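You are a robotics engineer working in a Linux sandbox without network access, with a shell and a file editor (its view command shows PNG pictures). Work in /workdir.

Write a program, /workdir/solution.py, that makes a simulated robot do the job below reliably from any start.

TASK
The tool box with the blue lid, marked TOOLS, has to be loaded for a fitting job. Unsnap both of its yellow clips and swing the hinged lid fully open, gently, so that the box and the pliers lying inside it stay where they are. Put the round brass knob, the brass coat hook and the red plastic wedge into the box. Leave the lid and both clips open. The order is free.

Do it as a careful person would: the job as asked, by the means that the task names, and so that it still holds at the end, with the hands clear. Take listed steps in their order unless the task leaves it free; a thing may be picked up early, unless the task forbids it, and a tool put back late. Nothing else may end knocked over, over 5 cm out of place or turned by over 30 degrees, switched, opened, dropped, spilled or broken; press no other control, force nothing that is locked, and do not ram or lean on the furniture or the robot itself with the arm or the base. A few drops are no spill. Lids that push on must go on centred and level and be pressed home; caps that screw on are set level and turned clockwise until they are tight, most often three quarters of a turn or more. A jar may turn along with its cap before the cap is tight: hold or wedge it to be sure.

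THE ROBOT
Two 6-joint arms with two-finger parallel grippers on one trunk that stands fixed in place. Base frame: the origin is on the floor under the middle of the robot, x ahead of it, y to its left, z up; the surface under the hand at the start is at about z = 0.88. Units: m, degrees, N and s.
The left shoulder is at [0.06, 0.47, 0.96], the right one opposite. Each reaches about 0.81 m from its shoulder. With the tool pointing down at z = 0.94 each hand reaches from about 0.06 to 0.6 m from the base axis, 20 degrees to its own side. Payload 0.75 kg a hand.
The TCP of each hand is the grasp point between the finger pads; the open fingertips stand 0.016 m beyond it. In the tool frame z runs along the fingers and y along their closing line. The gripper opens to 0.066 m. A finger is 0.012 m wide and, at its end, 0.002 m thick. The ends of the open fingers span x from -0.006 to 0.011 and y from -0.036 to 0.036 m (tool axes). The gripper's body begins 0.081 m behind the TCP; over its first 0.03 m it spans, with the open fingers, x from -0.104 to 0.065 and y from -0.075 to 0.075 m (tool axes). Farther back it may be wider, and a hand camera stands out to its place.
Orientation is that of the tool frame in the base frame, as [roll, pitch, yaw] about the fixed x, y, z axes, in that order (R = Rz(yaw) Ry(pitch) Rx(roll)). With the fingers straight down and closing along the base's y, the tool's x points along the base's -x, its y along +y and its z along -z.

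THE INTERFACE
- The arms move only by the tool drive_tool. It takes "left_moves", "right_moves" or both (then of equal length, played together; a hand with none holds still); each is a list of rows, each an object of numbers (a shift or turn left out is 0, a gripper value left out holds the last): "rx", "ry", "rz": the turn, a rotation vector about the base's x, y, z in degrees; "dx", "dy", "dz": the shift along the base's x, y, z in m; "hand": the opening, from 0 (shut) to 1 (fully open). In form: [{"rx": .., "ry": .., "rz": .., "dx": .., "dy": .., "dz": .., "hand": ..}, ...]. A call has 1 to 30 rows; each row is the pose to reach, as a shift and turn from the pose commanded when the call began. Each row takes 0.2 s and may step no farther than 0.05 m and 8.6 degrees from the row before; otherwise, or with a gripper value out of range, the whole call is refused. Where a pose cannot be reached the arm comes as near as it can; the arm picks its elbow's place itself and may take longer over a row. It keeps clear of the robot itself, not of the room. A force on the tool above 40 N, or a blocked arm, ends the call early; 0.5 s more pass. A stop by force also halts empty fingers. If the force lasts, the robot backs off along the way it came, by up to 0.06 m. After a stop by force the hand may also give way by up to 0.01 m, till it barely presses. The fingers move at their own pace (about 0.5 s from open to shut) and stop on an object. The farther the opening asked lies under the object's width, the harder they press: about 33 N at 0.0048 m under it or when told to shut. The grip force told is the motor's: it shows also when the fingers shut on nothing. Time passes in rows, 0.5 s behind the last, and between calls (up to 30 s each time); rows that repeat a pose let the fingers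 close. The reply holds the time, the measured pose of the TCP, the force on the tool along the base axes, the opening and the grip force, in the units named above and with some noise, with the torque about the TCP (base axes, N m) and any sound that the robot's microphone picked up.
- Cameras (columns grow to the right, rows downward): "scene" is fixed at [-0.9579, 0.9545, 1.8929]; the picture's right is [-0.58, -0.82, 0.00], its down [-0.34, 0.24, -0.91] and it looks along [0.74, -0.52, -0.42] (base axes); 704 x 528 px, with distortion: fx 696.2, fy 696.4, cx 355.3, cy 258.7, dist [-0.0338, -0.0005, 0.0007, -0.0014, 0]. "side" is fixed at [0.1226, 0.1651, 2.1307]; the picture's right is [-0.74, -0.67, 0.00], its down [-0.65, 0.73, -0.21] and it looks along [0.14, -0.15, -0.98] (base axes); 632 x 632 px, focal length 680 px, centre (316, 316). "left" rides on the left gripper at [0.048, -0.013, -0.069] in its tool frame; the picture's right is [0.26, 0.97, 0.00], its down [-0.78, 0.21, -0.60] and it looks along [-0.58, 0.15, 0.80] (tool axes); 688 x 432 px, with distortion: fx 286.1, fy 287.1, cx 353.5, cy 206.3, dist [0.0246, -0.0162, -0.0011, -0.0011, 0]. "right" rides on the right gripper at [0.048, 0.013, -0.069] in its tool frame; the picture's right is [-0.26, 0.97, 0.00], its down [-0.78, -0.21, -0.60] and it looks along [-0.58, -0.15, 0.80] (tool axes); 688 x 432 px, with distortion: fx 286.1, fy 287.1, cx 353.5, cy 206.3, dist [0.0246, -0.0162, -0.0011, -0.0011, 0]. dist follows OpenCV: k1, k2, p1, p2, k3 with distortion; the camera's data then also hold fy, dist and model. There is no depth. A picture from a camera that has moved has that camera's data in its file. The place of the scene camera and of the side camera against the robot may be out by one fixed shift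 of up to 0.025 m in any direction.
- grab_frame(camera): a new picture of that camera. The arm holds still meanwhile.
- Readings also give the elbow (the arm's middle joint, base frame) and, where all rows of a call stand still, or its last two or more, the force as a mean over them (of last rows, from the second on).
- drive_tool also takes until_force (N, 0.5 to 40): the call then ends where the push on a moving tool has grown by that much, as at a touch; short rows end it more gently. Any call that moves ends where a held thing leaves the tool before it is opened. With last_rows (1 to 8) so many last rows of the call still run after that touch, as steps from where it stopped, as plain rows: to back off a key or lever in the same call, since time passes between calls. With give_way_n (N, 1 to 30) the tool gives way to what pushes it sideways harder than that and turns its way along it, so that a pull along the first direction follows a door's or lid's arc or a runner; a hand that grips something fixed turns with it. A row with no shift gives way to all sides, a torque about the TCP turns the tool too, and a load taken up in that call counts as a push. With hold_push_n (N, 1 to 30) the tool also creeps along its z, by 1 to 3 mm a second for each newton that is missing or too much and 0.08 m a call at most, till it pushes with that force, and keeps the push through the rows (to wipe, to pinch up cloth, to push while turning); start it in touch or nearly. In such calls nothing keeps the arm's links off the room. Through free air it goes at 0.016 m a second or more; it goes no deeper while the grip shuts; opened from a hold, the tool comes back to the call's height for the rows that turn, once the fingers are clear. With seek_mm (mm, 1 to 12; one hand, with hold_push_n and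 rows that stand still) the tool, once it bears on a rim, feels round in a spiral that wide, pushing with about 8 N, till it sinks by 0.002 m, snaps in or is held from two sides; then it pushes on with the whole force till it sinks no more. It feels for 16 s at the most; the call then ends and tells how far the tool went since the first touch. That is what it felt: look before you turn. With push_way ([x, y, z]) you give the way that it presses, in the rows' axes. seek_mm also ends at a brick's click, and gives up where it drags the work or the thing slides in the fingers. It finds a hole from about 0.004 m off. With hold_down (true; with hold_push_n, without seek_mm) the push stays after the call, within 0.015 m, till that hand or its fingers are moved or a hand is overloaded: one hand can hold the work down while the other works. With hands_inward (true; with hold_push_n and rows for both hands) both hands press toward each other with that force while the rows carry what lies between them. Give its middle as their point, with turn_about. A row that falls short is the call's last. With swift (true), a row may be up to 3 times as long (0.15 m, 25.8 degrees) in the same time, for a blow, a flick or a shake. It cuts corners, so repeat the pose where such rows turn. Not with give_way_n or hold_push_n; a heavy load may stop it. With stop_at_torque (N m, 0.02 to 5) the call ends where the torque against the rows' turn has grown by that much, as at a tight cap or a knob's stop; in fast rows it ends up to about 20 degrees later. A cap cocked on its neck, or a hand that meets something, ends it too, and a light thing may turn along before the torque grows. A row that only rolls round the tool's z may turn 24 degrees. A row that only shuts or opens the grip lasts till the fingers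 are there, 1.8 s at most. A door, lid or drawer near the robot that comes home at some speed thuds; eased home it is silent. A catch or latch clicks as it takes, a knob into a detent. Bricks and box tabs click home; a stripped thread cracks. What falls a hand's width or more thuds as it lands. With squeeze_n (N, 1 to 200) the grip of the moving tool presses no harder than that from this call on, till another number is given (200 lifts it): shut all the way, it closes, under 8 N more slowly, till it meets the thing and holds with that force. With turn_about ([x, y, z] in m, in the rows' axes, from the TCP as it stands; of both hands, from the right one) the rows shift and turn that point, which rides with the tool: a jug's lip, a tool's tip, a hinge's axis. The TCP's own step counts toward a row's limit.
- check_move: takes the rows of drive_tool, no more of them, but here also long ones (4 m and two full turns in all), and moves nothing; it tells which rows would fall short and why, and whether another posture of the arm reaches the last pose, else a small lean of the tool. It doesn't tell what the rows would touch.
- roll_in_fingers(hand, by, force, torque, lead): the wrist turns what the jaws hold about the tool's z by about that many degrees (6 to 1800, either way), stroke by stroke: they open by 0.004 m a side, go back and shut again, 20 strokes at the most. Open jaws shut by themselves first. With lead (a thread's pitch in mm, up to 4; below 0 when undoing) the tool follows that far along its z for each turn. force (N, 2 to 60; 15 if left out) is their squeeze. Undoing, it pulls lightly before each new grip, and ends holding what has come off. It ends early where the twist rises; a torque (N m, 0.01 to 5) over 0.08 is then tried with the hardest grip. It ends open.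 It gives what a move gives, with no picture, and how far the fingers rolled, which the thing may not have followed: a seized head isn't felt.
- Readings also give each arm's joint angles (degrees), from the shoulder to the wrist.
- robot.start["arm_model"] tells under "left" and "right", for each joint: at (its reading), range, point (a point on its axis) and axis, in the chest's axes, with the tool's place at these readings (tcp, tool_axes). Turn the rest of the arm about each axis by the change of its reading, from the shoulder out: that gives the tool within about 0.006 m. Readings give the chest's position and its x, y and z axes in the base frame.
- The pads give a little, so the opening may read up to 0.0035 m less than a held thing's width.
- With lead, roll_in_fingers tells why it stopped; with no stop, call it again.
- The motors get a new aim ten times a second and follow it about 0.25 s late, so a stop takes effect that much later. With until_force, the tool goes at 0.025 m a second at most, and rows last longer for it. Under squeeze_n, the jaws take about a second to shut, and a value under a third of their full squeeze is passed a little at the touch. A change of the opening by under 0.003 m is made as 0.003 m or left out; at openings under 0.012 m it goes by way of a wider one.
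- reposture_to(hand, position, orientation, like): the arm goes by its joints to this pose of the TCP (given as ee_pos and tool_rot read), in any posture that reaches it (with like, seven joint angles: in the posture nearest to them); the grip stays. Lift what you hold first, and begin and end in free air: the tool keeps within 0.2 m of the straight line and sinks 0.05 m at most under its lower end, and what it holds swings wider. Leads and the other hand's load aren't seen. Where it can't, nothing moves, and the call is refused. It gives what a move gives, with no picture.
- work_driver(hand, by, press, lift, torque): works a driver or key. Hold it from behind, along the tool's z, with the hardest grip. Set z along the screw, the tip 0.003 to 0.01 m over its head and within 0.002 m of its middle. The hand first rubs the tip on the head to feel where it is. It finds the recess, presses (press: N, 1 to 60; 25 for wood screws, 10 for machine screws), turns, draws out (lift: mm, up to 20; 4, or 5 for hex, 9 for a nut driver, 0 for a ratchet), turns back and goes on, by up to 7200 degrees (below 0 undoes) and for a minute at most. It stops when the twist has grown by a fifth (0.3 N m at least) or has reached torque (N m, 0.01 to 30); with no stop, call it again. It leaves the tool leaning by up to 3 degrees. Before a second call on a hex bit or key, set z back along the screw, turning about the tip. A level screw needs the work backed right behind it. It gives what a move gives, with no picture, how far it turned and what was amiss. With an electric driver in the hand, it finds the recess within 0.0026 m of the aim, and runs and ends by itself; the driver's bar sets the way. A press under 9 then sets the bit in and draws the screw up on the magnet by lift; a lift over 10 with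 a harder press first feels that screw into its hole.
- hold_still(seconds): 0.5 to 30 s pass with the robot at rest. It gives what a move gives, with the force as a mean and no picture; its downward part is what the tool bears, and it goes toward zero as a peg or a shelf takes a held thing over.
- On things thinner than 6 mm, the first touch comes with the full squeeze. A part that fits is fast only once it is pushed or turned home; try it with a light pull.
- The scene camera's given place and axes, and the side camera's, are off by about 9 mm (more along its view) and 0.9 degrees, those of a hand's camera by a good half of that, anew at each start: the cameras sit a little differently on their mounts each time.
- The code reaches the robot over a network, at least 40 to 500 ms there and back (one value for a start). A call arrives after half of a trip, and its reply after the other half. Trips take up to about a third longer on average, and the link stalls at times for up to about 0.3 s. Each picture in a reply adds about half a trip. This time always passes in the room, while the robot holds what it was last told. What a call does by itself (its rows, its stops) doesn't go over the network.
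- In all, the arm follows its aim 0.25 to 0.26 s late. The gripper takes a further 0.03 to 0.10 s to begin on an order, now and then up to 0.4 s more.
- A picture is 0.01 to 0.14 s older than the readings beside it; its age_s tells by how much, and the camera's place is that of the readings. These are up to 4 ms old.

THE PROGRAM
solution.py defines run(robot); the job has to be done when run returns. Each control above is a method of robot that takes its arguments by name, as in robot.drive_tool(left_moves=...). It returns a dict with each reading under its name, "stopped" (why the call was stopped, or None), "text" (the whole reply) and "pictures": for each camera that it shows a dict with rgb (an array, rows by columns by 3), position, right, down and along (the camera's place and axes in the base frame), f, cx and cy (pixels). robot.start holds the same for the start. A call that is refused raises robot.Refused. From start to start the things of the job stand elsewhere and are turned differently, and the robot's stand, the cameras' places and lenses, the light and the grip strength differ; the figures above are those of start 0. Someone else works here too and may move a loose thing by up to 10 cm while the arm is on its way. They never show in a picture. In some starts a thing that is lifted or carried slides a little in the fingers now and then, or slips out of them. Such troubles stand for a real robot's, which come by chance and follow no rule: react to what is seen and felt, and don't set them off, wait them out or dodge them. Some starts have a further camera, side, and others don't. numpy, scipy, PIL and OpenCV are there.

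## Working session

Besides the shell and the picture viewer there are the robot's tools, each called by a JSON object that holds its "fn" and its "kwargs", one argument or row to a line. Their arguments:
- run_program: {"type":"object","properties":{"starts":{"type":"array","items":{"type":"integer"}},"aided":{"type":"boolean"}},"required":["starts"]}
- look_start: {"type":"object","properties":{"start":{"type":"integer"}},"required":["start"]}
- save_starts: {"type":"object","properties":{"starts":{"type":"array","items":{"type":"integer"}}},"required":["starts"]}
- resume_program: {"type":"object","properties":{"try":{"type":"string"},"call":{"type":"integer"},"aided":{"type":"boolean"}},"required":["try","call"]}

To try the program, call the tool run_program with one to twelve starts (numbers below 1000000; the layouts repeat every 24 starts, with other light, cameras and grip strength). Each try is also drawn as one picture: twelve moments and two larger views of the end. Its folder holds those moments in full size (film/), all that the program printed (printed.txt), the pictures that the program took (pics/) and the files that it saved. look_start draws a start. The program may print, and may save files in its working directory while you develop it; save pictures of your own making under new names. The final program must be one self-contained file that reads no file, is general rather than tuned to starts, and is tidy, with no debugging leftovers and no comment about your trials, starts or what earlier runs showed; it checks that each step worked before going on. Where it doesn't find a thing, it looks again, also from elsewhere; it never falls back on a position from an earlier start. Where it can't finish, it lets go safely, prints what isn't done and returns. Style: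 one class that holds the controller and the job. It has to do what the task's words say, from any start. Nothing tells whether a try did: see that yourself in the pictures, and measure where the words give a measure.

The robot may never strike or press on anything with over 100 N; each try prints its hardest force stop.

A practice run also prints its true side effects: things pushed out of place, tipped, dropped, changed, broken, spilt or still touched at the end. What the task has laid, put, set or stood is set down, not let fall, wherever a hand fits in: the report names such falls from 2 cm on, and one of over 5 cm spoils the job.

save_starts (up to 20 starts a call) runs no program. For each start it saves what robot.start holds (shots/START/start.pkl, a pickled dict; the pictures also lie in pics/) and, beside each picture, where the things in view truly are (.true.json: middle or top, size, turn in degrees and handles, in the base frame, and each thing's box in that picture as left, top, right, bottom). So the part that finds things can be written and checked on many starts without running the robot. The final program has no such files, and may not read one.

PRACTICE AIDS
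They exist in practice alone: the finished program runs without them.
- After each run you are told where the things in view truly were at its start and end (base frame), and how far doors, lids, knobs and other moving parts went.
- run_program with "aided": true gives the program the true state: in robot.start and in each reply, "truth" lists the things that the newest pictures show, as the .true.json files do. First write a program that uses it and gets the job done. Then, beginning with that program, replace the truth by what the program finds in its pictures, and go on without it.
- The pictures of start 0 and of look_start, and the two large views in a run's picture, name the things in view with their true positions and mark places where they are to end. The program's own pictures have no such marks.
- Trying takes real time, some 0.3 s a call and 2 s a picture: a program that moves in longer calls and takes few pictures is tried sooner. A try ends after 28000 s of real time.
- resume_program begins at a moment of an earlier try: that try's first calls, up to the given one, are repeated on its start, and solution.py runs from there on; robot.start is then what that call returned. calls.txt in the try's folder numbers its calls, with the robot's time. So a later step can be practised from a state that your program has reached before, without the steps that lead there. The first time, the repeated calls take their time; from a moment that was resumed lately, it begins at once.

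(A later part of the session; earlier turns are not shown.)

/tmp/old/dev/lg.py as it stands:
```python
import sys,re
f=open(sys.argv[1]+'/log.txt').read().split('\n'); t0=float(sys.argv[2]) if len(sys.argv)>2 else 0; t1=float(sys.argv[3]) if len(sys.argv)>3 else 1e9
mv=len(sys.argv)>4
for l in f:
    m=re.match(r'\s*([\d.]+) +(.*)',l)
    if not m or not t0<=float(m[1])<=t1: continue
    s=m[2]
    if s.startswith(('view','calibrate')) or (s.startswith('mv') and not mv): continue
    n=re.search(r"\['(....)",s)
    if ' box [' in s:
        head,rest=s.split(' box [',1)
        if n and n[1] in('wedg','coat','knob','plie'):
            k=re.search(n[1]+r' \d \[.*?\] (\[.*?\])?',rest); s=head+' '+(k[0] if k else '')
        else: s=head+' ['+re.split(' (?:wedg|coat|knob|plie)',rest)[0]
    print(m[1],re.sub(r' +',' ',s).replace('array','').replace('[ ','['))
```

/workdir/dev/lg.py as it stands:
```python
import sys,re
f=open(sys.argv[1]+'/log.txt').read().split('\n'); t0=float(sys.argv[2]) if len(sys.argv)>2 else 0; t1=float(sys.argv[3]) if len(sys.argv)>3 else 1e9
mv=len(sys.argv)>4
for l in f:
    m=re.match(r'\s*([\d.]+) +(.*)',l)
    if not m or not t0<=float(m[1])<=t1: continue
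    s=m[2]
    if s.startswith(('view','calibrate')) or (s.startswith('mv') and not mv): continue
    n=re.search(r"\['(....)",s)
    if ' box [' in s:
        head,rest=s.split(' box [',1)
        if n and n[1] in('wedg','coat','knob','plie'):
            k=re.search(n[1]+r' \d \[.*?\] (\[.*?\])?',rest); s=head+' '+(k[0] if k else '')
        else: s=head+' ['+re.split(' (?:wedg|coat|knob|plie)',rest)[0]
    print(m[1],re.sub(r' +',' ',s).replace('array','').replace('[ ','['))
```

```bash
cd /workdir; python3 dev/lg.py runs/037_start979 170 375 | cut -c1-150; python3 dev/lg.py runs/037_start979 263 300 1 | grep " mv" | cut -c1-150
```

```text
196.2 track ['left', 'coat hook'] True ('coat hook', 0, 0.94, 7583) [0.454 -0.121 0.029] [-7, 4, 1] ang [89, 91, 100] [90.0, 90.0, 100.0]
204.9 take ['coat hook'] coat 0 [0.447 0.162] [-4, -3, 1]
212.5 shift ['coat hook'] coat 0 [0.339 0.117] [-112, -48, 2]
215.6 MOVED coat hook [0.451, 0.165, 0.887] [0.345, 0.125, 0.887] tilt 0
215.6 recognise ['coat hook'] 0 ('coat hook', 0, 0.85, 2220) 
215.6 locate ['coat hook'] coat 0 [0.341 0.12 ] [-4, -5, 1]
215.6 landing ['coat hook'] price 104.34 left hold 1.21 tilt -45 w 0.045 [0.493 -0.008 0.917] 4.3s
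215.6 landing ['coat hook'] price 1.49 right hold 1.21 tilt -50 w 0.045 [0.448 0.011 0.908] 7.3s
215.6 landing ['coat hook'] price 104.40 left hold 1.21 tilt -45 w 0.045 [0.495 -0.009 0.917] 4.6s
215.6 landing ['coat hook'] price 1.49 right hold 1.21 tilt -50 w 0.045 [0.449 0.011 0.908] 5.8s
249.5 track ['right', 'coat hook'] True ('coat hook', 0, 0.56, 2708) [0.454 -0.121 0.029] [-7, 4, 1] ang [89, 91, 100] [90.0, 90.0, 100.0]
254.0 track ['right', 'coat hook'] True ('coat hook', 0, 0.6, 3553) [0.454 -0.121 0.029] [-7, 4, 1] ang [89, 91, 100] [90.0, 90.0, 100.0]
263.6 take ['coat hook'] coat 0 [0.342 0.123] [-3, -2, -1]
267.0 put_in ['coat hook'] RAISED RuntimeError('a move was stopped in row 2 (right hand): the force on the tool passed its limit at 40 N (the readings
275.9 let_go [] [0.454 -0.121 0.029] [-7, 4, 1] ang [89, 91, 100] [90.0, 90.0, 100.0]
286.0 MOVED coat hook [0.345, 0.125, 0.887] [0.339, 0.127, 0.887] tilt 0
293.4 find_box [] True [0.455 -0.1234 0.0201]
293.4 inspect_box [] [0.455 -0.123 0.02 ] [-6, 2, 0] ang [89, 91, 100] [90.0, 90.0, 100.0]
300.3 recognise ['coat hook'] 0 ('coat hook', 0, 0.84, 2284) 
300.3 locate ['coat hook'] coat 0 [0.335 0.122] [-4, -5, 0]
300.3 landing ['coat hook'] price 103.65 left hold 0.97 tilt -40 w 0.045 [0.498 -0.01 0.916] 5.7s
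300.3 landing ['coat hook'] price 1.71 right hold 1.44 tilt -50 w 0.045 [0.451 0.009 0.908] 8.1s
300.3 landing ['coat hook'] price 103.94 left hold 0.97 tilt -40 w 0.045 [0.494 -0.005 0.918] 5.1s
300.3 landing ['coat hook'] price 1.71 right hold 1.44 tilt -50 w 0.045 [0.452 0.008 0.908] 7.9s
342.4 track ['right', 'coat hook'] True ('coat hook', 0, 0.62, 2635) [0.455 -0.123 0.02 ] [-6, 2, 0] ang [89, 91, 100] [90.0, 90.0, 100.0]
346.9 track ['right', 'coat hook'] True ('coat hook', 0, 0.62, 3468) [0.455 -0.123 0.02 ] [-6, 2, 0] ang [89, 91, 100] [90.0, 90.0, 100.0]
355.5 take ['coat hook'] coat 0 [0.336 0.125] [-3, -2, -1]
263.6 mv r take [0.3415 0.1274 0.8975] err [2.5 1.9 17.7] F [-7.3, -31.1, 3.4] w 0.0459 q [78, 61, 34, -51, 71, 82] 
265.4 mv r put_in [0.3024 0.1252 0.9204] err [-2.4 3.8 -3.4] F [6.3, 28.7, -4.0] w 0.0459 q [81, 57, 37, -50, 75, 83] 
267.0 mv r put_in [0.3017 0.1259 0.9379] err [0. 0. 0.] F [-4.0, -22.7, -2.2] w 0.0459 q [81, 55, 38, -49, 74, 80] ['stops so far: 1, the hardest at 4
267.9 mv r let_go [0.3018 0.1257 0.9361] err [0.1 -0.2 -1.8] F [-3.8, -26.6, -2.9] w 0.0459 q [81, 55, 38, -49, 75, 80] ['stops so far: 1, the hardest
268.8 mv r let_go [0.3043 0.1228 0.9181] err [-0.6 1.4 -5.7] F [1.9, 4.9, 3.9] w 0.0459 q [81, 57, 38, -50, 75, 83] ['stops so far: 1, the hardest at 
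270.9 mv r let_go [0.3343 0.1265 0.8982] err [-3.3 1.2 2. ] F [-4.5, -6.3, 6.1] w 0.0459 q [78, 62, 32, -50, 73, 82] ['stops so far: 1, the hardest at
272.1 mv r let_go [0.3343 0.1277 0.8976] err [-3.3 2.4 1.5] F [-1.9, -2.8, 5.7] w 0.0574 q [78, 62, 32, -50, 73, 81] ['stops so far: 1, the hardest at
273.1 mv r let_go [0.3337 0.1289 0.8977] err [-3.8 3.6 1.6] F [1.8, 15.3, 7.7] w 0.0652 q [78, 62, 32, -50, 73, 81] ['stops so far: 1, the hardest at 
275.0 mv r let_go [0.2856 0.1242 0.9174] err [-2.2 1. -18.4] F [5.8, 36.3, -3.7] w 0.0655 q [83, 57, 38, -51, 77, 84] ['stops so far: 1, the hardest a
275.9 mv r let_go [0.2853 0.1238 0.9174] err [-2.4 0.6 -18.4] F [5.9, 36.4, -2.8] w 0.0655 q [83, 57, 38, -51, 77, 84] ['stops so far: 1, the hardest 
281.9 mv r inspect_box [0.3017 -0.4673 1.1534] err [0.6 2.8 -2.9] F [11.7, 0.5, 9.1] w 0.0655 q [1, -19, 92, -1, 108, 1] ['stops so far: 1, the hardes
286.0 mv l inspect_box [0.2304 0.0089 1.1486] err [3.2 2.1 -1.1] F [-2.1, 24.0, -13.7] w 0.0661 q [-83, 27, 41, 35, 105, 13] ['stops so far: 1, the ha
290.2 mv l inspect_box [0.3076 0.4725 1.155 ] err [6.5 2.6 -1.3] F [12.4, -0.7, 8.3] w 0.0661 q [1, -18, 90, 0, 109, 1] ['stops so far: 1, the hardest
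293.4 mv r inspect_box [0.2326 -0.2571 1.1536] err [-1.7 -0.5 -2.6] F [3.0, 9.8, 9.8] w 0.0655 q [73, -24, 102, -31, 92, -7] ['stops so far: 1, the ha
297.1 mv r locate [0.3021 -0.4676 1.1533] err [1. 2.5 -3. ] F [-9.7, 0.3, -13.5] w 0.0655 q [1, -19, 92, 0, 108, 0] ['stops so far: 1, the hardest at 
```

```bash
cd /workdir; cat src/*.py > solution.py; python3 - <<'E'
import re,ast
s=open('solution.py').read(); t=ast.parse(s)
names=[n.id for x in t.body if isinstance(x,ast.Assign) for g in x.targets for n in ast.walk(g) if isinstance(n,ast.Name)]
names+=[n.name for n in ast.walk(t) if isinstance(n,ast.FunctionDef)]
print('unused',[n for n in names if len(re.findall(r'\b'+n+r'\b',s))<2], 'lines',s.count('\n'),'long',sum(len(l)>120 for l in s.split('\n')))
print(re.findall(r'open\(|pickle|truth|contextlib\.\w+',s))
E
grep -n "#" solution.py | grep -v -- "-----" | cut -c1-140
```

```text
unused ['__init__'] lines 1169 long 0
['contextlib.suppress', 'contextlib.suppress']
17:# The bench's height, its depth from the front edge to the drawers' handles, and how far those stand out.
20:# The last stretch toward a thing, what each finger opens to let go of it, and the opening that lifts the lid.
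22:# Upward forces on a sinking tool: from the first on it touches something, from the second on it presses hard.
24:# A plan's price is counted as handy up to the first of these, and rules it out from the second on.
27:# The arms. A posture is six joint angles, counted the same way round on both arms.
33:# With the elbow straighter than this, the joints' friction shows as large forces and errors of height.
41:# What a joint trails its order by: against the way that it turns, and by the arm's weight.
44:# Likely size of an arm's errors: six joint zeros, then the shift and turn of its camera's mount.
46:# The gripper as spheres (x, y, z, radius) in the tool frame; a finger's y counts from its pad.
54:# The tool box.
58:# The lid's angle at its stop, and the one from which a hand can pass it.
141:# Shapes are lists of convex parts.
154:# Each thing's colour and the ways it can lie, each with its grasp, which closes along y: x, y and height of
155:# the contact, height of the fingertips, width, whether it is round seen from above, and its height there.
166:# A colour passes tests on log(red / green) and log(blue / green) against white: weights, threshold, softness.
302:        # A load is kept over the bench, and low.
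816:        # What is sought: the palm's place in the box, the tool's turn, and its lean on the way up.
875:        # Both hands reach the handover spot, beside the box and as near the bench's edge as a thing may be set.
888:        # A move that only brings the thing nearer to the handover spot is the last resort.
932:                    # Drawing back a little keeps the soft arm from shoving the box toward the drawers.
1159:            # What lies on the side that the box stands away from goes first, while there is a choice of spots.
```

{"fn": "run_program", "kwargs": {
  "starts": [1210,1211,1212,1219,1201,1202,1204,1206,1214,1216,1221,1223]
}}

```text
start 1210: the program ran to its end; ended at 376 s after 183 calls; force stops 0; side effects: none; picture: runs/038_start1210/film.png
truly, at the start (base frame, m): tool box left latch middle [0.386, -0.08, 1.006], turned to 0.0 degrees (shut 0.0, open 90.0); tool box right latch middle [0.386, -0.32, 1.006], turned to 0.0 degrees (shut 0.0, open 90.0); tool box lid middle [0.503, -0.2, 1.048], turned to -0.0 degrees (shut 0.0, open 100.0); cabinet knob middle [0.441, -0.534, 0.892], turned -91.0 degrees; tool box middle [0.505, -0.2, 0.96], turned -90.0 degrees; coat hook middle [0.351, 0.111, 0.887], turned 25.0 degrees; levelling wedge middle [0.592, -0.609, 0.887], turned 78.0 degrees; screw cup middle [0.465, 0.36, 0.92], turned -90.0 degrees; large angle bracket middle [0.685, -0.565, 1.102], turned 9.0 degrees; parts cup middle [0.42, -0.76, 0.92], turned -90.0 degrees; large angle bracket middle [0.683, -0.601, 1.102], turned -172.0 degrees; small angle bracket drawer middle [0.717, -0.486, 1.1], slid to 0.0 (shut 0.0, open 0.111); tiny wire connector drawer middle [0.717, 0.374, 1.202], slid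 to 0.0 (shut 0.0, open 0.111); tiny metric fluted dowel drawer middle [0.717, 0.374, 1.1], slid to 0.0 (shut 0.0, open 0.111); small metric wall anchor drawer middle [0.717, -0.486, 1.034], slid to -0.0 (shut 0.0, open 0.111); large angle bracket drawer middle [0.717, -0.582, 1.1], slid to 0.0 (shut 0.0, open 0.111)
truly, at the end (base frame, m): tool box left latch middle [0.386, -0.073, 1.0], turned to 90.0 degrees (shut 0.0, open 90.0); tool box right latch middle [0.385, -0.325, 1.0], turned to 90.0 degrees (shut 0.0, open 90.0); tool box lid middle [0.617, -0.2, 1.146], turned to 90.3 degrees (shut 0.0, open 100.0); cabinet knob middle [0.56, -0.242, 0.897], turned -107.0 degrees; tool box middle [0.505, -0.2, 0.96], turned -90.0 degrees; coat hook middle [0.508, -0.063, 0.892], turned 89.0 degrees; levelling wedge middle [0.546, -0.32, 0.892], turned 62.0 degrees; screw cup middle [0.465, 0.36, 0.92], turned -90.0 degrees; large angle bracket middle [0.685, -0.565, 1.102], turned 9.0 degrees; parts cup middle [0.42, -0.76, 0.92], turned -90.0 degrees; large angle bracket middle [0.683, -0.601, 1.102], turned -172.0 degrees; small angle bracket drawer middle [0.717, -0.486, 1.1], slid to 0.0 (shut 0.0, open 0.111); small metric wall anchor drawer middle [0.717, -0.486, 1.034], slid to -0.0 (shut 0.0, open 0.111); large angle bracket drawer middle [0.717, -0.582, 1.1], slid to 0.0 (shut 0.0, open 0.111); tiny wire connector drawer middle [0.717, 0.374, 1.202], slid to 0.0 (shut 0.0, open 0.111); large inch fluted dowel drawer middle [0.717, -0.344, 1.202], slid to -0.0 (shut 0.0, open 0.111)
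truly, parts that move: tool box left latch turns from 0 (shut) to 90 (open) degrees: 0 at the start, 0 to 90 on the way, 90 at the end; tool box right latch turns from 0 (shut) to 90 (open) degrees: 0 at the start, 0 to 90 on the way, 90 at the end; tool box lid turns from 0 (shut) to 100 (open) degrees: -0 at the start, -0 to 90.3 on the way, 90.3 at the end; small angle bracket drawer slides from 0 (shut) to 111 (open) mm: 0 at the start, 0 to 0 on the way, 0 at the end; tiny wire connector drawer slides from 0 (shut) to 111 (open) mm: 0 at the start, 0 to 0 on the way, 0 at the end; tiny metric fluted dowel drawer slides from 0 (shut) to 111 (open) mm: 0 at the start, 0 to 0 on the way, 0 at the end; small metric wall anchor drawer slides from 0 (shut) to 111 (open) mm: -0 at the start, -0 to -0 on the way, -0 at the end; large angle bracket drawer slides from 0 (shut) to 111 (open) mm: 0 at the start, 0 to 0 on the way, 0 at the end
The box is open and loaded.

start 1211: the program ran to its end; ended at 333 s after 169 calls; force stops 0; side effects: none; picture: runs/038_start1211/film.png
truly, at the start (base frame, m): tool box left latch middle [0.291, 0.021, 1.006], turned to 0.0 degrees (shut 0.0, open 90.0); tool box right latch middle [0.291, -0.219, 1.006], turned to 0.0 degrees (shut 0.0, open 90.0); tool box lid middle [0.408, -0.099, 1.048], turned to -0.0 degrees (shut 0.0, open 100.0); cabinet knob middle [0.281, -0.378, 0.892], turned -134.0 degrees; tool box middle [0.41, -0.099, 0.96], turned -90.0 degrees; coat hook middle [0.323, 0.25, 0.887], turned 140.0 degrees; levelling wedge middle [0.338, -0.505, 0.887], turned 7.0 degrees; screw cup middle [0.37, 0.461, 0.92], turned -90.0 degrees; parts cup middle [0.37, -0.61, 0.92], turned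 -90.0 degrees; large angle bracket middle [0.635, -0.415, 1.102], turned 9.0 degrees; large angle bracket middle [0.633, -0.451, 1.102], turned -172.0 degrees; small wire connector drawer middle [0.667, 0.428, 1.202], slid to 0.0 (shut 0.0, open 0.111); small metric fluted dowel drawer middle [0.667, 0.428, 1.1], slid to 0.0 (shut 0.0, open 0.111); tiny wire connector drawer middle [0.667, 0.524, 1.202], slid to 0.0 (shut 0.0, open 0.111); large angle bracket drawer middle [0.667, -0.432, 1.1], slid to 0.0 (shut 0.0, open 0.111); tiny metric fluted dowel drawer middle [0.667, 0.524, 1.1], slid to 0.0 (shut 0.0, open 0.111)
truly, at the end (base frame, m): tool box left latch middle [0.29, 0.026, 1.0], turned to 90.0 degrees (shut 0.0, open 90.0); tool box right latch middle [0.29, -0.227, 1.0], turned to 90.0 degrees (shut 0.0, open 90.0); tool box lid middle [0.539, -0.1, 1.143], turned to 100.0 degrees (shut 0.0, open 100.0); cabinet knob middle [0.397, 0.025, 0.897], turned -111.0 degrees; tool box middle [0.409, -0.1, 0.96], turned -90.0 degrees; coat hook middle [0.462, 0.025, 0.892], turned 65.0 degrees; levelling wedge middle [0.449, -0.225, 0.892], turned -52.0 degrees; pliers middle [0.401, -0.101, 0.893], turned -90.0 degrees; screw cup middle [0.37, 0.461, 0.92], turned -90.0 degrees; parts cup middle [0.37, -0.61, 0.92], turned -90.0 degrees; large angle bracket middle [0.635, -0.415, 1.102], turned 9.0 degrees; large angle bracket middle [0.633, -0.451, 1.102], turned -172.0 degrees; large angle bracket drawer middle [0.667, -0.432, 1.1], slid to 0.0 (shut 0.0, open 0.111); small metric wire connector drawer middle [0.667, -0.528, 1.1], slid to 0.0 (shut 0.0, open 0.111); tiny wire connector drawer middle [0.667, 0.524, 1.202], slid to 0.0 (shut 0.0, open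 0.111); small wire connector drawer middle [0.667, 0.428, 1.202], slid to 0.0 (shut 0.0, open 0.111)
truly, parts that move: tool box left latch turns from 0 (shut) to 90 (open) degrees: 0 at the start, 0 to 90 on the way, 90 at the end; tool box right latch turns from 0 (shut) to 90 (open) degrees: 0 at the start, 0 to 90 on the way, 90 at the end; tool box lid turns from 0 (shut) to 100 (open) degrees: -0 at the start, -0 to 100 on the way, 100 at the end; small wire connector drawer slides from 0 (shut) to 111 (open) mm: 0 at the start, 0 to 0 on the way, 0 at the end; small metric fluted dowel drawer slides from 0 (shut) to 111 (open) mm: 0 at the start, 0 to 0 on the way, 0 at the end; tiny wire connector drawer slides from 0 (shut) to 111 (open) mm: 0 at the start, 0 to 0 on the way, 0 at the end; large angle bracket drawer slides from 0 (shut) to 111 (open) mm: 0 at the start, 0 to 0 on the way, 0 at the end; tiny metric fluted dowel drawer slides from 0 (shut) to 111 (open) mm: 0 at the start, 0 to 0 on the way, 0 at the end
The box is open and loaded.

start 1212: the program ran to its end; ended at 325 s after 173 calls; force stops 0; side effects: none; picture: runs/038_start1212/film.png
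truly, at the start (base frame, m): tool box left latch middle [0.291, -0.004, 1.006], turned to 0.0 degrees (shut 0.0, open 90.0); tool box right latch middle [0.291, -0.244, 1.006], turned to 0.0 degrees (shut 0.0, open 90.0); tool box lid middle [0.408, -0.124, 1.048], turned to -0.0 degrees (shut 0.0, open 100.0); cabinet knob middle [0.31, -0.404, 0.892], turned -6.0 degrees; tool box middle [0.41, -0.124, 0.96], turned -90.0 degrees; coat hook middle [0.422, 0.301, 0.887], turned 81.0 degrees; levelling wedge middle [0.396, -0.486, 0.887], turned 26.0 degrees; screw cup middle [0.37, 0.436, 0.92], turned -90.0 degrees; parts cup middle [0.37, -0.61, 0.92], turned -90.0 degrees; small wire connector drawer middle [0.667, 0.428, 1.202], slid to 0.0 (shut 0.0, open 0.111); large angle bracket drawer middle [0.667, -0.432, 1.1], slid to 0.0 (shut 0.0, open 0.111); tiny wire connector drawer middle [0.667, 0.524, 1.202], slid to 0.0 (shut 0.0, open 0.111); small metric fluted dowel drawer middle [0.667, 0.428, 1.1], slid to 0.0 (shut 0.0, open 0.111); small metric wire connector drawer middle [0.667, -0.528, 1.1], slid to 0.0 (shut 0.0, open 0.111); tiny metric fluted dowel drawer middle [0.667, 0.524, 1.1], slid to 0.0 (shut 0.0, open 0.111); small door bumper drawer middle [0.667, 0.428, 1.268], slid to -0.0 (shut 0.0, open 0.111)
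truly, at the end (base frame, m): tool box left latch middle [0.287, 0.003, 1.0], turned to 90.0 degrees (shut 0.0, open 90.0); tool box right latch middle [0.286, -0.249, 1.0], turned to 90.0 degrees (shut 0.0, open 90.0); tool box lid middle [0.536, -0.124, 1.143], turned to 100.0 degrees (shut 0.0, open 100.0); cabinet knob middle [0.397, 0.009, 0.897], turned 72.0 degrees; tool box middle [0.406, -0.123, 0.96], turned -90.0 degrees; coat hook middle [0.453, -0.005, 0.892], turned 65.0 degrees; levelling wedge middle [0.447, -0.246, 0.892], turned 71.0 degrees; pliers middle [0.398, -0.124, 0.893], turned -90.0 degrees; screw cup middle [0.37, 0.436, 0.92], turned -90.0 degrees; parts cup middle [0.37, -0.61, 0.92], turned -90.0 degrees; large angle bracket drawer middle [0.667, -0.432, 1.1], slid to 0.0 (shut 0.0, open 0.111); small metric wire connector drawer middle [0.667, -0.528, 1.1], slid to 0.0 (shut 0.0, open 0.111); small wire connector drawer middle [0.667, 0.428, 1.202], slid to 0.0 (shut 0.0, open 0.111); tiny wire connector drawer middle [0.667, 0.524, 1.202], slid to 0.0 (shut 0.0, open 0.111); small metric fluted dowel drawer middle [0.667, 0.428, 1.1], slid to 0.0 (shut 0.0, open 0.111); tiny metric fluted dowel drawer middle [0.667, 0.524, 1.1], slid to 0.0 (shut 0.0, open 0.111)
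truly, parts that move: tool box left latch turns from 0 (shut) to 90 (open) degrees: 0 at the start, 0 to 90 on the way, 90 at the end; tool box right latch turns from 0 (shut) to 90 (open) degrees: 0 at the start, 0 to 90 on the way, 90 at the end; tool box lid turns from 0 (shut) to 100 (open) degrees: -0 at the start, -0 to 100 on the way, 100 at the end; small wire connector drawer slides from 0 (shut) to 111 (open) mm: 0 at the start, 0 to 0 on the way, 0 at the end; large angle bracket drawer slides from 0 (shut) to 111 (open) mm: 0 at the start, 0 to 0 on the way, 0 at the end; tiny wire connector drawer slides from 0 (shut) to 111 (open) mm: 0 at the start, 0 to 0 on the way, 0 at the end; small metric fluted dowel drawer slides from 0 (shut) to 111 (open) mm: 0 at the start, 0 to 0 on the way, 0 at the end; small metric wire connector drawer slides from 0 (shut) to 111 (open) mm: 0 at the start, 0 to 0 on the way, 0 at the end
The box is open and loaded.

start 1219: the program ran to its end; ended at 382 s after 187 calls; force stops 0; side effects: none; picture: runs/038_start1219/film.png
truly, at the start (base frame, m): tool box left latch middle [0.341, -0.003, 1.006], turned to 0.0 degrees (shut 0.0, open 90.0); tool box right latch middle [0.341, -0.243, 1.006], turned to 0.0 degrees (shut 0.0, open 90.0); tool box lid middle [0.458, -0.123, 1.048], turned to -0.0 degrees (shut 0.0, open 100.0); cabinet knob middle [0.35, -0.401, 0.892], turned -140.0 degrees; tool box middle [0.46, -0.123, 0.96], turned -90.0 degrees; coat hook middle [0.451, 0.165, 0.887], turned -173.0 degrees; levelling wedge middle [0.487, -0.467, 0.887], turned -132.0 degrees; screw cup middle [0.42, 0.437, 0.92], turned -90.0 degrees; parts cup middle [0.42, -0.61, 0.92],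 turned -90.0 degrees; large angle bracket middle [0.685, -0.415, 1.102], turned 9.0 degrees; large angle bracket middle [0.683, -0.451, 1.102], turned -172.0 degrees; small door bumper middle [0.691, 0.428, 1.259], turned 86.0 degrees; small angle bracket middle [0.693, -0.357, 1.098], turned -84.0 degrees; small wire connector drawer middle [0.717, 0.428, 1.202], slid to 0.0 (shut 0.0, open 0.111); small metric fluted dowel drawer middle [0.717, 0.428, 1.1], slid to 0.0 (shut 0.0, open 0.111); tiny wire connector drawer middle [0.717, 0.524, 1.202], slid to 0.0 (shut 0.0, open 0.111)
truly, at the end (base frame, m): tool box left latch middle [0.34, 0.006, 1.0], turned to 90.0 degrees (shut 0.0, open 90.0); tool box right latch middle [0.339, -0.246, 1.0], turned to 90.0 degrees (shut 0.0, open 90.0); tool box lid middle [0.589, -0.121, 1.143], turned to 100.0 degrees (shut 0.0, open 100.0); cabinet knob middle [0.437, -0.247, 0.897], turned 9.0 degrees; tool box middle [0.459, -0.121, 0.96], turned -90.0 degrees; coat hook middle [0.455, 0.01, 0.892], turned -92.0 degrees; levelling wedge middle [0.496, -0.242, 0.892], turned 62.0 degrees; pliers middle [0.451, -0.121, 0.893], turned -90.0 degrees; screw cup middle [0.42, 0.437, 0.92], turned -90.0 degrees; parts cup middle [0.42, -0.61, 0.92], turned -90.0 degrees; large angle bracket middle [0.685, -0.415, 1.102], turned 9.0 degrees; large angle bracket middle [0.683, -0.451, 1.102], turned -172.0 degrees; small door bumper middle [0.691, 0.428, 1.259], turned 86.0 degrees; large angle bracket drawer middle [0.717, -0.432, 1.1], slid to 0.0 (shut 0.0, open 0.111); small metric wire connector drawer middle [0.717, -0.528, 1.1], slid to 0.0 (shut 0.0, open 0.111); small wire connector drawer middle [0.717, 0.428, 1.202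], slid to 0.0 (shut 0.0, open 0.111)
truly, parts that move: tool box left latch turns from 0 (shut) to 90 (open) degrees: 0 at the start, 0 to 90 on the way, 90 at the end; tool box right latch turns from 0 (shut) to 90 (open) degrees: 0 at the start, 0 to 90 on the way, 90 at the end; tool box lid turns from 0 (shut) to 100 (open) degrees: -0 at the start, -0 to 100 on the way, 100 at the end; small wire connector drawer slides from 0 (shut) to 111 (open) mm: 0 at the start, 0 to 0 on the way, 0 at the end; small metric fluted dowel drawer slides from 0 (shut) to 111 (open) mm: 0 at the start, 0 to 0 on the way, 0 at the end; tiny wire connector drawer slides from 0 (shut) to 111 (open) mm: 0 at the start, 0 to 0 on the way, 0 at the end; small door bumper drawer slides from 0 (shut) to 111 (open) mm: -0 at the start, -0 to -0 on the way, -0 at the end; small inch hex nut drawer slides from 0 (shut) to 111 (open) mm: 0 at the start, 0 to 0 on the way, 0 at the end
The box is open and loaded.

start 1201: the program ran to its end; ended at 325 s after 157 calls; force stops 0; side effects: none; picture: runs/038_start1201/film.png
truly, at the start (base frame, m): tool box left latch middle [0.291, 0.061, 1.006], turned to 0.0 degrees (shut 0.0, open 90.0); tool box right latch middle [0.291, -0.179, 1.006], turned to 0.0 degrees (shut 0.0, open 90.0); tool box lid middle [0.408, -0.059, 1.048], turned to -0.0 degrees (shut 0.0, open 100.0); cabinet knob middle [0.382, -0.343, 0.892], turned -174.0 degrees; tool box middle [0.41, -0.059, 0.96], turned -90.0 degrees; coat hook middle [0.308, 0.238, 0.887], turned -34.0 degrees; levelling wedge middle [0.373, -0.516, 0.887], turned 119.0 degrees; screw cup middle [0.37, 0.501, 0.92], turned -90.0 degrees; parts cup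 middle [0.37, -0.66, 0.92], turned -90.0 degrees; tiny wire connector drawer middle [0.667, 0.474, 1.202], slid to 0.0 (shut 0.0, open 0.111); tiny metric fluted dowel drawer middle [0.667, 0.474, 1.1], slid to 0.0 (shut 0.0, open 0.111); large angle bracket drawer middle [0.667, -0.482, 1.1], slid to 0.0 (shut 0.0, open 0.111); small wire connector drawer middle [0.667, 0.378, 1.202], slid to 0.0 (shut 0.0, open 0.111); small angle bracket drawer middle [0.667, -0.386, 1.1], slid to 0.0 (shut 0.0, open 0.111); small metric fluted dowel drawer middle [0.667, 0.378, 1.1], slid to 0.0 (shut 0.0, open 0.111); small metric wire connector drawer middle [0.667, -0.578, 1.1], slid to 0.0 (shut 0.0, open 0.111)
truly, at the end (base frame, m): tool box left latch middle [0.291, 0.068, 1.0], turned to 90.0 degrees (shut 0.0, open 90.0); tool box right latch middle [0.292, -0.184, 1.0], turned to 90.0 degrees (shut 0.0, open 90.0); tool box lid middle [0.541, -0.058, 1.143], turned to 100.0 degrees (shut 0.0, open 100.0); cabinet knob middle [0.391, 0.073, 0.897], turned -175.0 degrees; tool box middle [0.41, -0.058, 0.96], turned -90.0 degrees; coat hook middle [0.453, 0.074, 0.892], turned 61.0 degrees; levelling wedge middle [0.449, -0.184, 0.892], turned 62.0 degrees; pliers middle [0.403, -0.059, 0.893], turned -90.0 degrees; screw cup middle [0.37, 0.501, 0.92], turned -90.0 degrees; parts cup middle [0.37, -0.66, 0.92], turned -90.0 degrees; large angle bracket drawer middle [0.667, -0.482, 1.1], slid to 0.0 (shut 0.0, open 0.111); small angle bracket drawer middle [0.667, -0.386, 1.1], slid to 0.0 (shut 0.0, open 0.111); tiny wire connector drawer middle [0.667, 0.474, 1.202], slid to 0.0 (shut 0.0, open 0.111); tiny metric fluted dowel drawer middle [0.667, 0.474, 1.1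], slid to 0.0 (shut 0.0, open 0.111); large metric wall anchor drawer middle [0.667, -0.482, 1.034], slid to -0.0 (shut 0.0, open 0.111); small metric wire connector drawer middle [0.667, -0.578, 1.1], slid to 0.0 (shut 0.0, open 0.111)
truly, parts that move: tool box left latch turns from 0 (shut) to 90 (open) degrees: 0 at the start, 0 to 90 on the way, 90 at the end; tool box right latch turns from 0 (shut) to 90 (open) degrees: 0 at the start, 0 to 90 on the way, 90 at the end; tool box lid turns from 0 (shut) to 100 (open) degrees: -0 at the start, -0 to 100 on the way, 100 at the end; tiny wire connector drawer slides from 0 (shut) to 111 (open) mm: 0 at the start, 0 to 0 on the way, 0 at the end; tiny metric fluted dowel drawer slides from 0 (shut) to 111 (open) mm: 0 at the start, 0 to 0 on the way, 0 at the end; large angle bracket drawer slides from 0 (shut) to 111 (open) mm: 0 at the start, 0 to 0 on the way, 0 at the end; small wire connector drawer slides from 0 (shut) to 111 (open) mm: 0 at the start, 0 to 0 on the way, 0 at the end; small angle bracket drawer slides from 0 (shut) to 111 (open) mm: 0 at the start, 0 to 0 on the way, 0 at the end
The box is open and loaded.

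start 1202: the program ran to its end; ended at 310 s after 160 calls; force stops 0; side effects: none; picture: runs/038_start1202/film.png
truly, at the start (base frame, m): tool box left latch middle [0.291, -0.003, 1.006], turned to 0.0 degrees (shut 0.0, open 90.0); tool box right latch middle [0.291, -0.243, 1.006], turned to 0.0 degrees (shut 0.0, open 90.0); tool box lid middle [0.408, -0.123, 1.048], turned to -0.0 degrees (shut 0.0, open 100.0); cabinet knob middle [0.431, -0.408, 0.892], turned -166.0 degrees; tool box middle [0.41, -0.123, 0.96], turned -90.0 degrees; coat hook middle [0.4, 0.314, 0.887], turned 138.0 degrees; levelling wedge middle [0.514, -0.553, 0.887], turned -16.0 degrees; screw cup middle [0.37, 0.437, 0.92], turned -90.0 degrees; parts cup middle [0.37, -0.61, 0.92], turned -90.0 degrees; small wire connector drawer middle [0.667, 0.428, 1.202], slid to 0.0 (shut 0.0, open 0.111); tiny wire connector drawer middle [0.667, 0.524, 1.202], slid to 0.0 (shut 0.0, open 0.111); large angle bracket drawer middle [0.667, -0.432, 1.1], slid to 0.0 (shut 0.0, open 0.111); small metric fluted dowel drawer middle [0.667, 0.428, 1.1], slid to 0.0 (shut 0.0, open 0.111); tiny metric fluted dowel drawer middle [0.667, 0.524, 1.1], slid to 0.0 (shut 0.0, open 0.111); small metric wire connector drawer middle [0.667, -0.528, 1.1], slid to 0.0 (shut 0.0, open 0.111); large metric shelf pin middle [0.618, -0.425, 0.959], turned 95.0 degrees
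truly, at the end (base frame, m): tool box left latch middle [0.292, 0.005, 1.0], turned to 90.0 degrees (shut 0.0, open 90.0); tool box right latch middle [0.292, -0.248, 1.0], turned to 90.0 degrees (shut 0.0, open 90.0); tool box lid middle [0.542, -0.121, 1.143], turned to 100.0 degrees (shut 0.0, open 100.0); cabinet knob middle [0.396, 0.005, 0.897], turned -133.0 degrees; tool box middle [0.411, -0.121, 0.96], turned -90.0 degrees; coat hook middle [0.462, 0.0, 0.892], turned 63.0 degrees; levelling wedge middle [0.429, -0.26, 0.892], turned -5.0 degrees; pliers middle [0.403, -0.122, 0.893], turned -90.0 degrees; screw cup middle [0.37, 0.437, 0.92], turned -90.0 degrees; parts cup middle [0.37, -0.61, 0.92], turned -90.0 degrees; large angle bracket drawer middle [0.667, -0.432, 1.1], slid to 0.0 (shut 0.0, open 0.111); small metric wire connector drawer middle [0.667, -0.528, 1.1], slid to 0.0 (shut 0.0, open 0.111); large metric shelf pin middle [0.618, -0.425, 0.959], turned 95.0 degrees; small wire connector drawer middle [0.667, 0.428, 1.202], slid to 0.0 (shut 0.0, open 0.111); small metric fluted dowel drawer middle [0.667, 0.428, 1.1], slid to 0.0 (shut 0.0, open 0.111); tiny wire connector drawer middle [0.667, 0.524, 1.202], slid to 0.0 (shut 0.0, open 0.111)
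truly, parts that move: tool box left latch turns from 0 (shut) to 90 (open) degrees: 0 at the start, 0 to 90 on the way, 90 at the end; tool box right latch turns from 0 (shut) to 90 (open) degrees: 0 at the start, 0 to 90 on the way, 90 at the end; tool box lid turns from 0 (shut) to 100 (open) degrees: -0 at the start, -0 to 100 on the way, 100 at the end; small wire connector drawer slides from 0 (shut) to 111 (open) mm: 0 at the start, 0 to 0 on the way, 0 at the end; tiny wire connector drawer slides from 0 (shut) to 111 (open) mm: 0 at the start, 0 to 0 on the way, 0 at the end; large angle bracket drawer slides from 0 (shut) to 111 (open) mm: 0 at the start, 0 to 0 on the way, 0 at the end; small metric fluted dowel drawer slides from 0 (shut) to 111 (open) mm: 0 at the start, 0 to 0 on the way, 0 at the end; tiny metric fluted dowel drawer slides from 0 (shut) to 111 (open) mm: 0 at the start, 0 to 0 on the way, 0 at the end
The box is open and loaded.

start 1204: the program ran to its end; ended at 347 s after 159 calls; force stops 0; side effects: none; picture: runs/038_start1204/film.png
truly, at the start (base frame, m): tool box left latch middle [0.291, 0.193, 1.006], turned to 0.0 degrees (shut 0.0, open 90.0); tool box right latch middle [0.291, -0.047, 1.006], turned to 0.0 degrees (shut 0.0, open 90.0); tool box lid middle [0.408, 0.073, 1.048], turned to -0.0 degrees (shut 0.0, open 100.0); cabinet knob middle [0.358, -0.26, 0.892], turned 35.0 degrees; tool box middle [0.41, 0.073, 0.96], turned -90.0 degrees; coat hook middle [0.331, 0.36, 0.887], turned -178.0 degrees; levelling wedge middle [0.443, -0.337, 0.887], turned 179.0 degrees; parts cup middle [0.37, -0.56, 0.92], turned -90.0 degrees; screw cup middle [0.37, 0.633, 0.92], turned -90.0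 degrees; small wire connector drawer middle [0.667, 0.478, 1.202], slid to 0.0 (shut 0.0, open 0.111); small metric fluted dowel drawer middle [0.667, 0.478, 1.1], slid to 0.0 (shut 0.0, open 0.111); small metric wire connector drawer middle [0.667, -0.478, 1.1], slid to 0.0 (shut 0.0, open 0.111); medium wire connector drawer middle [0.667, 0.382, 1.202], slid to 0.0 (shut 0.0, open 0.111); medium metric fluted dowel drawer middle [0.667, 0.382, 1.1], slid to -0.0 (shut 0.0, open 0.111); large angle bracket drawer middle [0.667, -0.382, 1.1], slid to 0.0 (shut 0.0, open 0.111); tiny wire connector drawer middle [0.667, 0.574, 1.202], slid to 0.0 (shut 0.0, open 0.111)
truly, at the end (base frame, m): tool box left latch middle [0.29, 0.201, 1.0], turned to 90.0 degrees (shut 0.0, open 90.0); tool box right latch middle [0.289, -0.051, 1.0], turned to 90.0 degrees (shut 0.0, open 90.0); tool box lid middle [0.539, 0.075, 1.143], turned to 100.0 degrees (shut 0.0, open 100.0); cabinet knob middle [0.471, 0.045, 0.897], turned 28.0 degrees; tool box middle [0.409, 0.075, 0.96], turned -90.0 degrees; coat hook middle [0.444, 0.205, 0.892], turned -125.0 degrees; levelling wedge middle [0.455, -0.034, 0.892], turned 92.0 degrees; pliers middle [0.401, 0.074, 0.893], turned -90.0 degrees; parts cup middle [0.37, -0.56, 0.92], turned -90.0 degrees; screw cup middle [0.37, 0.633, 0.92], turned -90.0 degrees; small wire connector drawer middle [0.667, 0.478, 1.202], slid to 0.0 (shut 0.0, open 0.111); small metric fluted dowel drawer middle [0.667, 0.478, 1.1], slid to 0.0 (shut 0.0, open 0.111); small metric wire connector drawer middle [0.667, -0.478, 1.1], slid to 0.0 (shut 0.0, open 0.111); medium wire connector drawer middle [0.667, 0.382, 1.202], slid to 0.0 (shut 0.0,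 open 0.111); medium metric fluted dowel drawer middle [0.667, 0.382, 1.1], slid to -0.0 (shut 0.0, open 0.111); small door bumper drawer middle [0.667, 0.478, 1.268], slid to -0.0 (shut 0.0, open 0.111)
truly, parts that move: tool box left latch turns from 0 (shut) to 90 (open) degrees: 0 at the start, 0 to 90 on the way, 90 at the end; tool box right latch turns from 0 (shut) to 90 (open) degrees: 0 at the start, 0 to 90 on the way, 90 at the end; tool box lid turns from 0 (shut) to 100 (open) degrees: -0 at the start, -0 to 100 on the way, 100 at the end; small wire connector drawer slides from 0 (shut) to 111 (open) mm: 0 at the start, 0 to 0 on the way, 0 at the end; small metric fluted dowel drawer slides from 0 (shut) to 111 (open) mm: 0 at the start, 0 to 0 on the way, 0 at the end; small metric wire connector drawer slides from 0 (shut) to 111 (open) mm: 0 at the start, 0 to 0 on the way, 0 at the end; medium wire connector drawer slides from 0 (shut) to 111 (open) mm: 0 at the start, 0 to 0 on the way, 0 at the end; medium metric fluted dowel drawer slides from 0 (shut) to 111 (open) mm: -0 at the start, -0 to -0 on the way, -0 at the end
The box is open and loaded.

start 1206: the program ran to its end; ended at 296 s after 162 calls; force stops 0; side effects: none; picture: runs/038_start1206/film.png
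truly, at the start (base frame, m): tool box left latch middle [0.291, 0.063, 1.006], turned to 0.0 degrees (shut 0.0, open 90.0); tool box right latch middle [0.291, -0.177, 1.006], turned to 0.0 degrees (shut 0.0, open 90.0); tool box lid middle [0.408, -0.057, 1.048], turned to -0.0 degrees (shut 0.0, open 100.0); cabinet knob middle [0.35, -0.367, 0.892], turned 28.0 degrees; tool box middle [0.41, -0.057, 0.96], turned -90.0 degrees; coat hook middle [0.327, 0.283, 0.887], turned 98.0 degrees; levelling wedge middle [0.45, -0.431, 0.887], turned 102.0 degrees; screw cup middle [0.37, 0.503, 0.92], turned -90.0 degrees; parts cup middle [0.37, -0.56, 0.92], turned -90.0 degrees; small wire connector drawer middle [0.667, 0.478, 1.202], slid to 0.0 (shut 0.0, open 0.111); small metric fluted dowel drawer middle [0.667, 0.478, 1.1], slid to 0.0 (shut 0.0, open 0.111); small metric wire connector drawer middle [0.667, -0.478, 1.1], slid to 0.0 (shut 0.0, open 0.111); medium loose tenon middle [0.636, 0.36, 1.025], turned -176.0 degrees; medium wire connector drawer middle [0.667, 0.382, 1.202], slid to 0.0 (shut 0.0, open 0.111); tiny wire connector drawer middle [0.667, 0.574, 1.202], slid to 0.0 (shut 0.0, open 0.111); large angle bracket drawer middle [0.667, -0.382, 1.1], slid to 0.0 (shut 0.0, open 0.111)
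truly, at the end (base frame, m): tool box left latch middle [0.292, 0.068, 1.0], turned to 90.0 degrees (shut 0.0, open 90.0); tool box right latch middle [0.294, -0.184, 1.0], turned to 90.0 degrees (shut 0.0, open 90.0); tool box lid middle [0.543, -0.056, 1.143], turned to 100.0 degrees (shut 0.0, open 100.0); cabinet knob middle [0.388, 0.066, 0.897], turned 21.0 degrees; tool box middle [0.412, -0.057, 0.96], turned -90.0 degrees; coat hook middle [0.452, 0.07, 0.892], turned -131.0 degrees; levelling wedge middle [0.448, -0.177, 0.892], turned 59.0 degrees; pliers middle [0.405, -0.058, 0.893], turned -90.0 degrees; screw cup middle [0.37, 0.503, 0.92], turned -90.0 degrees; parts cup middle [0.37, -0.56, 0.92], turned -90.0 degrees; small metric wire connector drawer middle [0.667, -0.478, 1.1], slid to 0.0 (shut 0.0, open 0.111); small wire connector drawer middle [0.667, 0.478, 1.202], slid to 0.0 (shut 0.0, open 0.111); small metric fluted dowel drawer middle [0.667, 0.478, 1.1], slid to 0.0 (shut 0.0, open 0.111); medium loose tenon middle [0.636, 0.36, 1.025], turned -176.0 degrees; large angle bracket drawer middle [0.667, -0.382, 1.1], slid to 0.0 (shut 0.0, open 0.111); medium wire connector drawer middle [0.667, 0.382, 1.202], slid to 0.0 (shut 0.0, open 0.111)
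truly, parts that move: tool box left latch turns from 0 (shut) to 90 (open) degrees: 0 at the start, 0 to 90 on the way, 90 at the end; tool box right latch turns from 0 (shut) to 90 (open) degrees: 0 at the start, 0 to 90 on the way, 90 at the end; tool box lid turns from 0 (shut) to 100 (open) degrees: -0 at the start, -0 to 100 on the way, 100 at the end; small wire connector drawer slides from 0 (shut) to 111 (open) mm: 0 at the start, 0 to 0 on the way, 0 at the end; small metric fluted dowel drawer slides from 0 (shut) to 111 (open) mm: 0 at the start, 0 to 0 on the way, 0 at the end; small metric wire connector drawer slides from 0 (shut) to 111 (open) mm: 0 at the start, 0 to 0 on the way, 0 at the end; medium wire connector drawer slides from 0 (shut) to 111 (open) mm: 0 at the start, 0 to 0 on the way, 0 at the end; tiny wire connector drawer slides from 0 (shut) to 111 (open) mm: 0 at the start, 0 to 0 on the way, 0 at the end
The box is open and loaded.

start 1214: the program ran to its end; ended at 284 s after 160 calls; force stops 0; side effects: none; picture: runs/038_start1214/film.png
truly, at the start (base frame, m): tool box left latch middle [0.291, 0.059, 1.006], turned to 0.0 degrees (shut 0.0, open 90.0); tool box right latch middle [0.291, -0.181, 1.006], turned to 0.0 degrees (shut 0.0, open 90.0); tool box lid middle [0.408, -0.061, 1.048], turned to -0.0 degrees (shut 0.0, open 100.0); cabinet knob middle [0.327, -0.348, 0.892], turned 36.0 degrees; tool box middle [0.41, -0.061, 0.96], turned -90.0 degrees; coat hook middle [0.416, 0.363, 0.887], turned 57.0 degrees; levelling wedge middle [0.426, -0.391, 0.887], turned 136.0 degrees; screw cup middle [0.37, 0.499, 0.92], turned -90.0 degrees; parts cup middle [0.37, -0.56, 0.92], turned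 -90.0 degrees; small wire connector drawer middle [0.667, 0.478, 1.202], slid to 0.0 (shut 0.0, open 0.111); small metric wire connector drawer middle [0.667, -0.478, 1.1], slid to 0.0 (shut 0.0, open 0.111); small metric fluted dowel drawer middle [0.667, 0.478, 1.1], slid to 0.0 (shut 0.0, open 0.111); medium wire connector drawer middle [0.667, 0.382, 1.202], slid to 0.0 (shut 0.0, open 0.111); large angle bracket drawer middle [0.667, -0.382, 1.1], slid to 0.0 (shut 0.0, open 0.111); medium metric fluted dowel drawer middle [0.667, 0.382, 1.1], slid to -0.0 (shut 0.0, open 0.111); small door bumper drawer middle [0.667, 0.478, 1.268], slid to -0.0 (shut 0.0, open 0.111)
truly, at the end (base frame, m): tool box left latch middle [0.29, 0.064, 1.0], turned to 90.0 degrees (shut 0.0, open 90.0); tool box right latch middle [0.291, -0.188, 1.0], turned to 90.0 degrees (shut 0.0, open 90.0); tool box lid middle [0.54, -0.061, 1.143], turned to 100.0 degrees (shut 0.0, open 100.0); cabinet knob middle [0.385, 0.063, 0.897], turned 59.0 degrees; tool box middle [0.41, -0.062, 0.96], turned -90.0 degrees; coat hook middle [0.452, 0.068, 0.892], turned 57.0 degrees; levelling wedge middle [0.357, -0.182, 0.892], turned -90.0 degrees; pliers middle [0.402, -0.062, 0.893], turned -90.0 degrees; screw cup middle [0.37, 0.499, 0.92], turned -90.0 degrees; parts cup middle [0.37, -0.56, 0.92], turned -90.0 degrees; small metric wire connector drawer middle [0.667, -0.478, 1.1], slid to 0.0 (shut 0.0, open 0.111); large angle bracket drawer middle [0.667, -0.382, 1.1], slid to 0.0 (shut 0.0, open 0.111); large metric wire connector drawer middle [0.667, -0.574, 1.1], slid to 0.0 (shut 0.0, open 0.111); small wire connector drawer middle [0.667, 0.478, 1.202], slid to 0.0 (shut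 0.0, open 0.111); small metric door bumper drawer middle [0.667, -0.478, 1.034], slid to 0.0 (shut 0.0, open 0.111); small metric fluted dowel drawer middle [0.667, 0.478, 1.1], slid to 0.0 (shut 0.0, open 0.111)
truly, parts that move: tool box left latch turns from 0 (shut) to 90 (open) degrees: 0 at the start, 0 to 90 on the way, 90 at the end; tool box right latch turns from 0 (shut) to 90 (open) degrees: 0 at the start, 0 to 90 on the way, 90 at the end; tool box lid turns from 0 (shut) to 100 (open) degrees: -0 at the start, -0 to 100 on the way, 100 at the end; small wire connector drawer slides from 0 (shut) to 111 (open) mm: 0 at the start, 0 to 0 on the way, 0 at the end; small metric wire connector drawer slides from 0 (shut) to 111 (open) mm: 0 at the start, 0 to 0 on the way, 0 at the end; small metric fluted dowel drawer slides from 0 (shut) to 111 (open) mm: 0 at the start, 0 to 0 on the way, 0 at the end; medium wire connector drawer slides from 0 (shut) to 111 (open) mm: 0 at the start, 0 to 0 on the way, 0 at the end; large angle bracket drawer slides from 0 (shut) to 111 (open) mm: 0 at the start, 0 to 0 on the way, 0 at the end
The box is open and loaded.

start 1216: the program ran to its end; ended at 350 s after 187 calls; force stops 0; side effects: none; picture: runs/038_start1216/film.png
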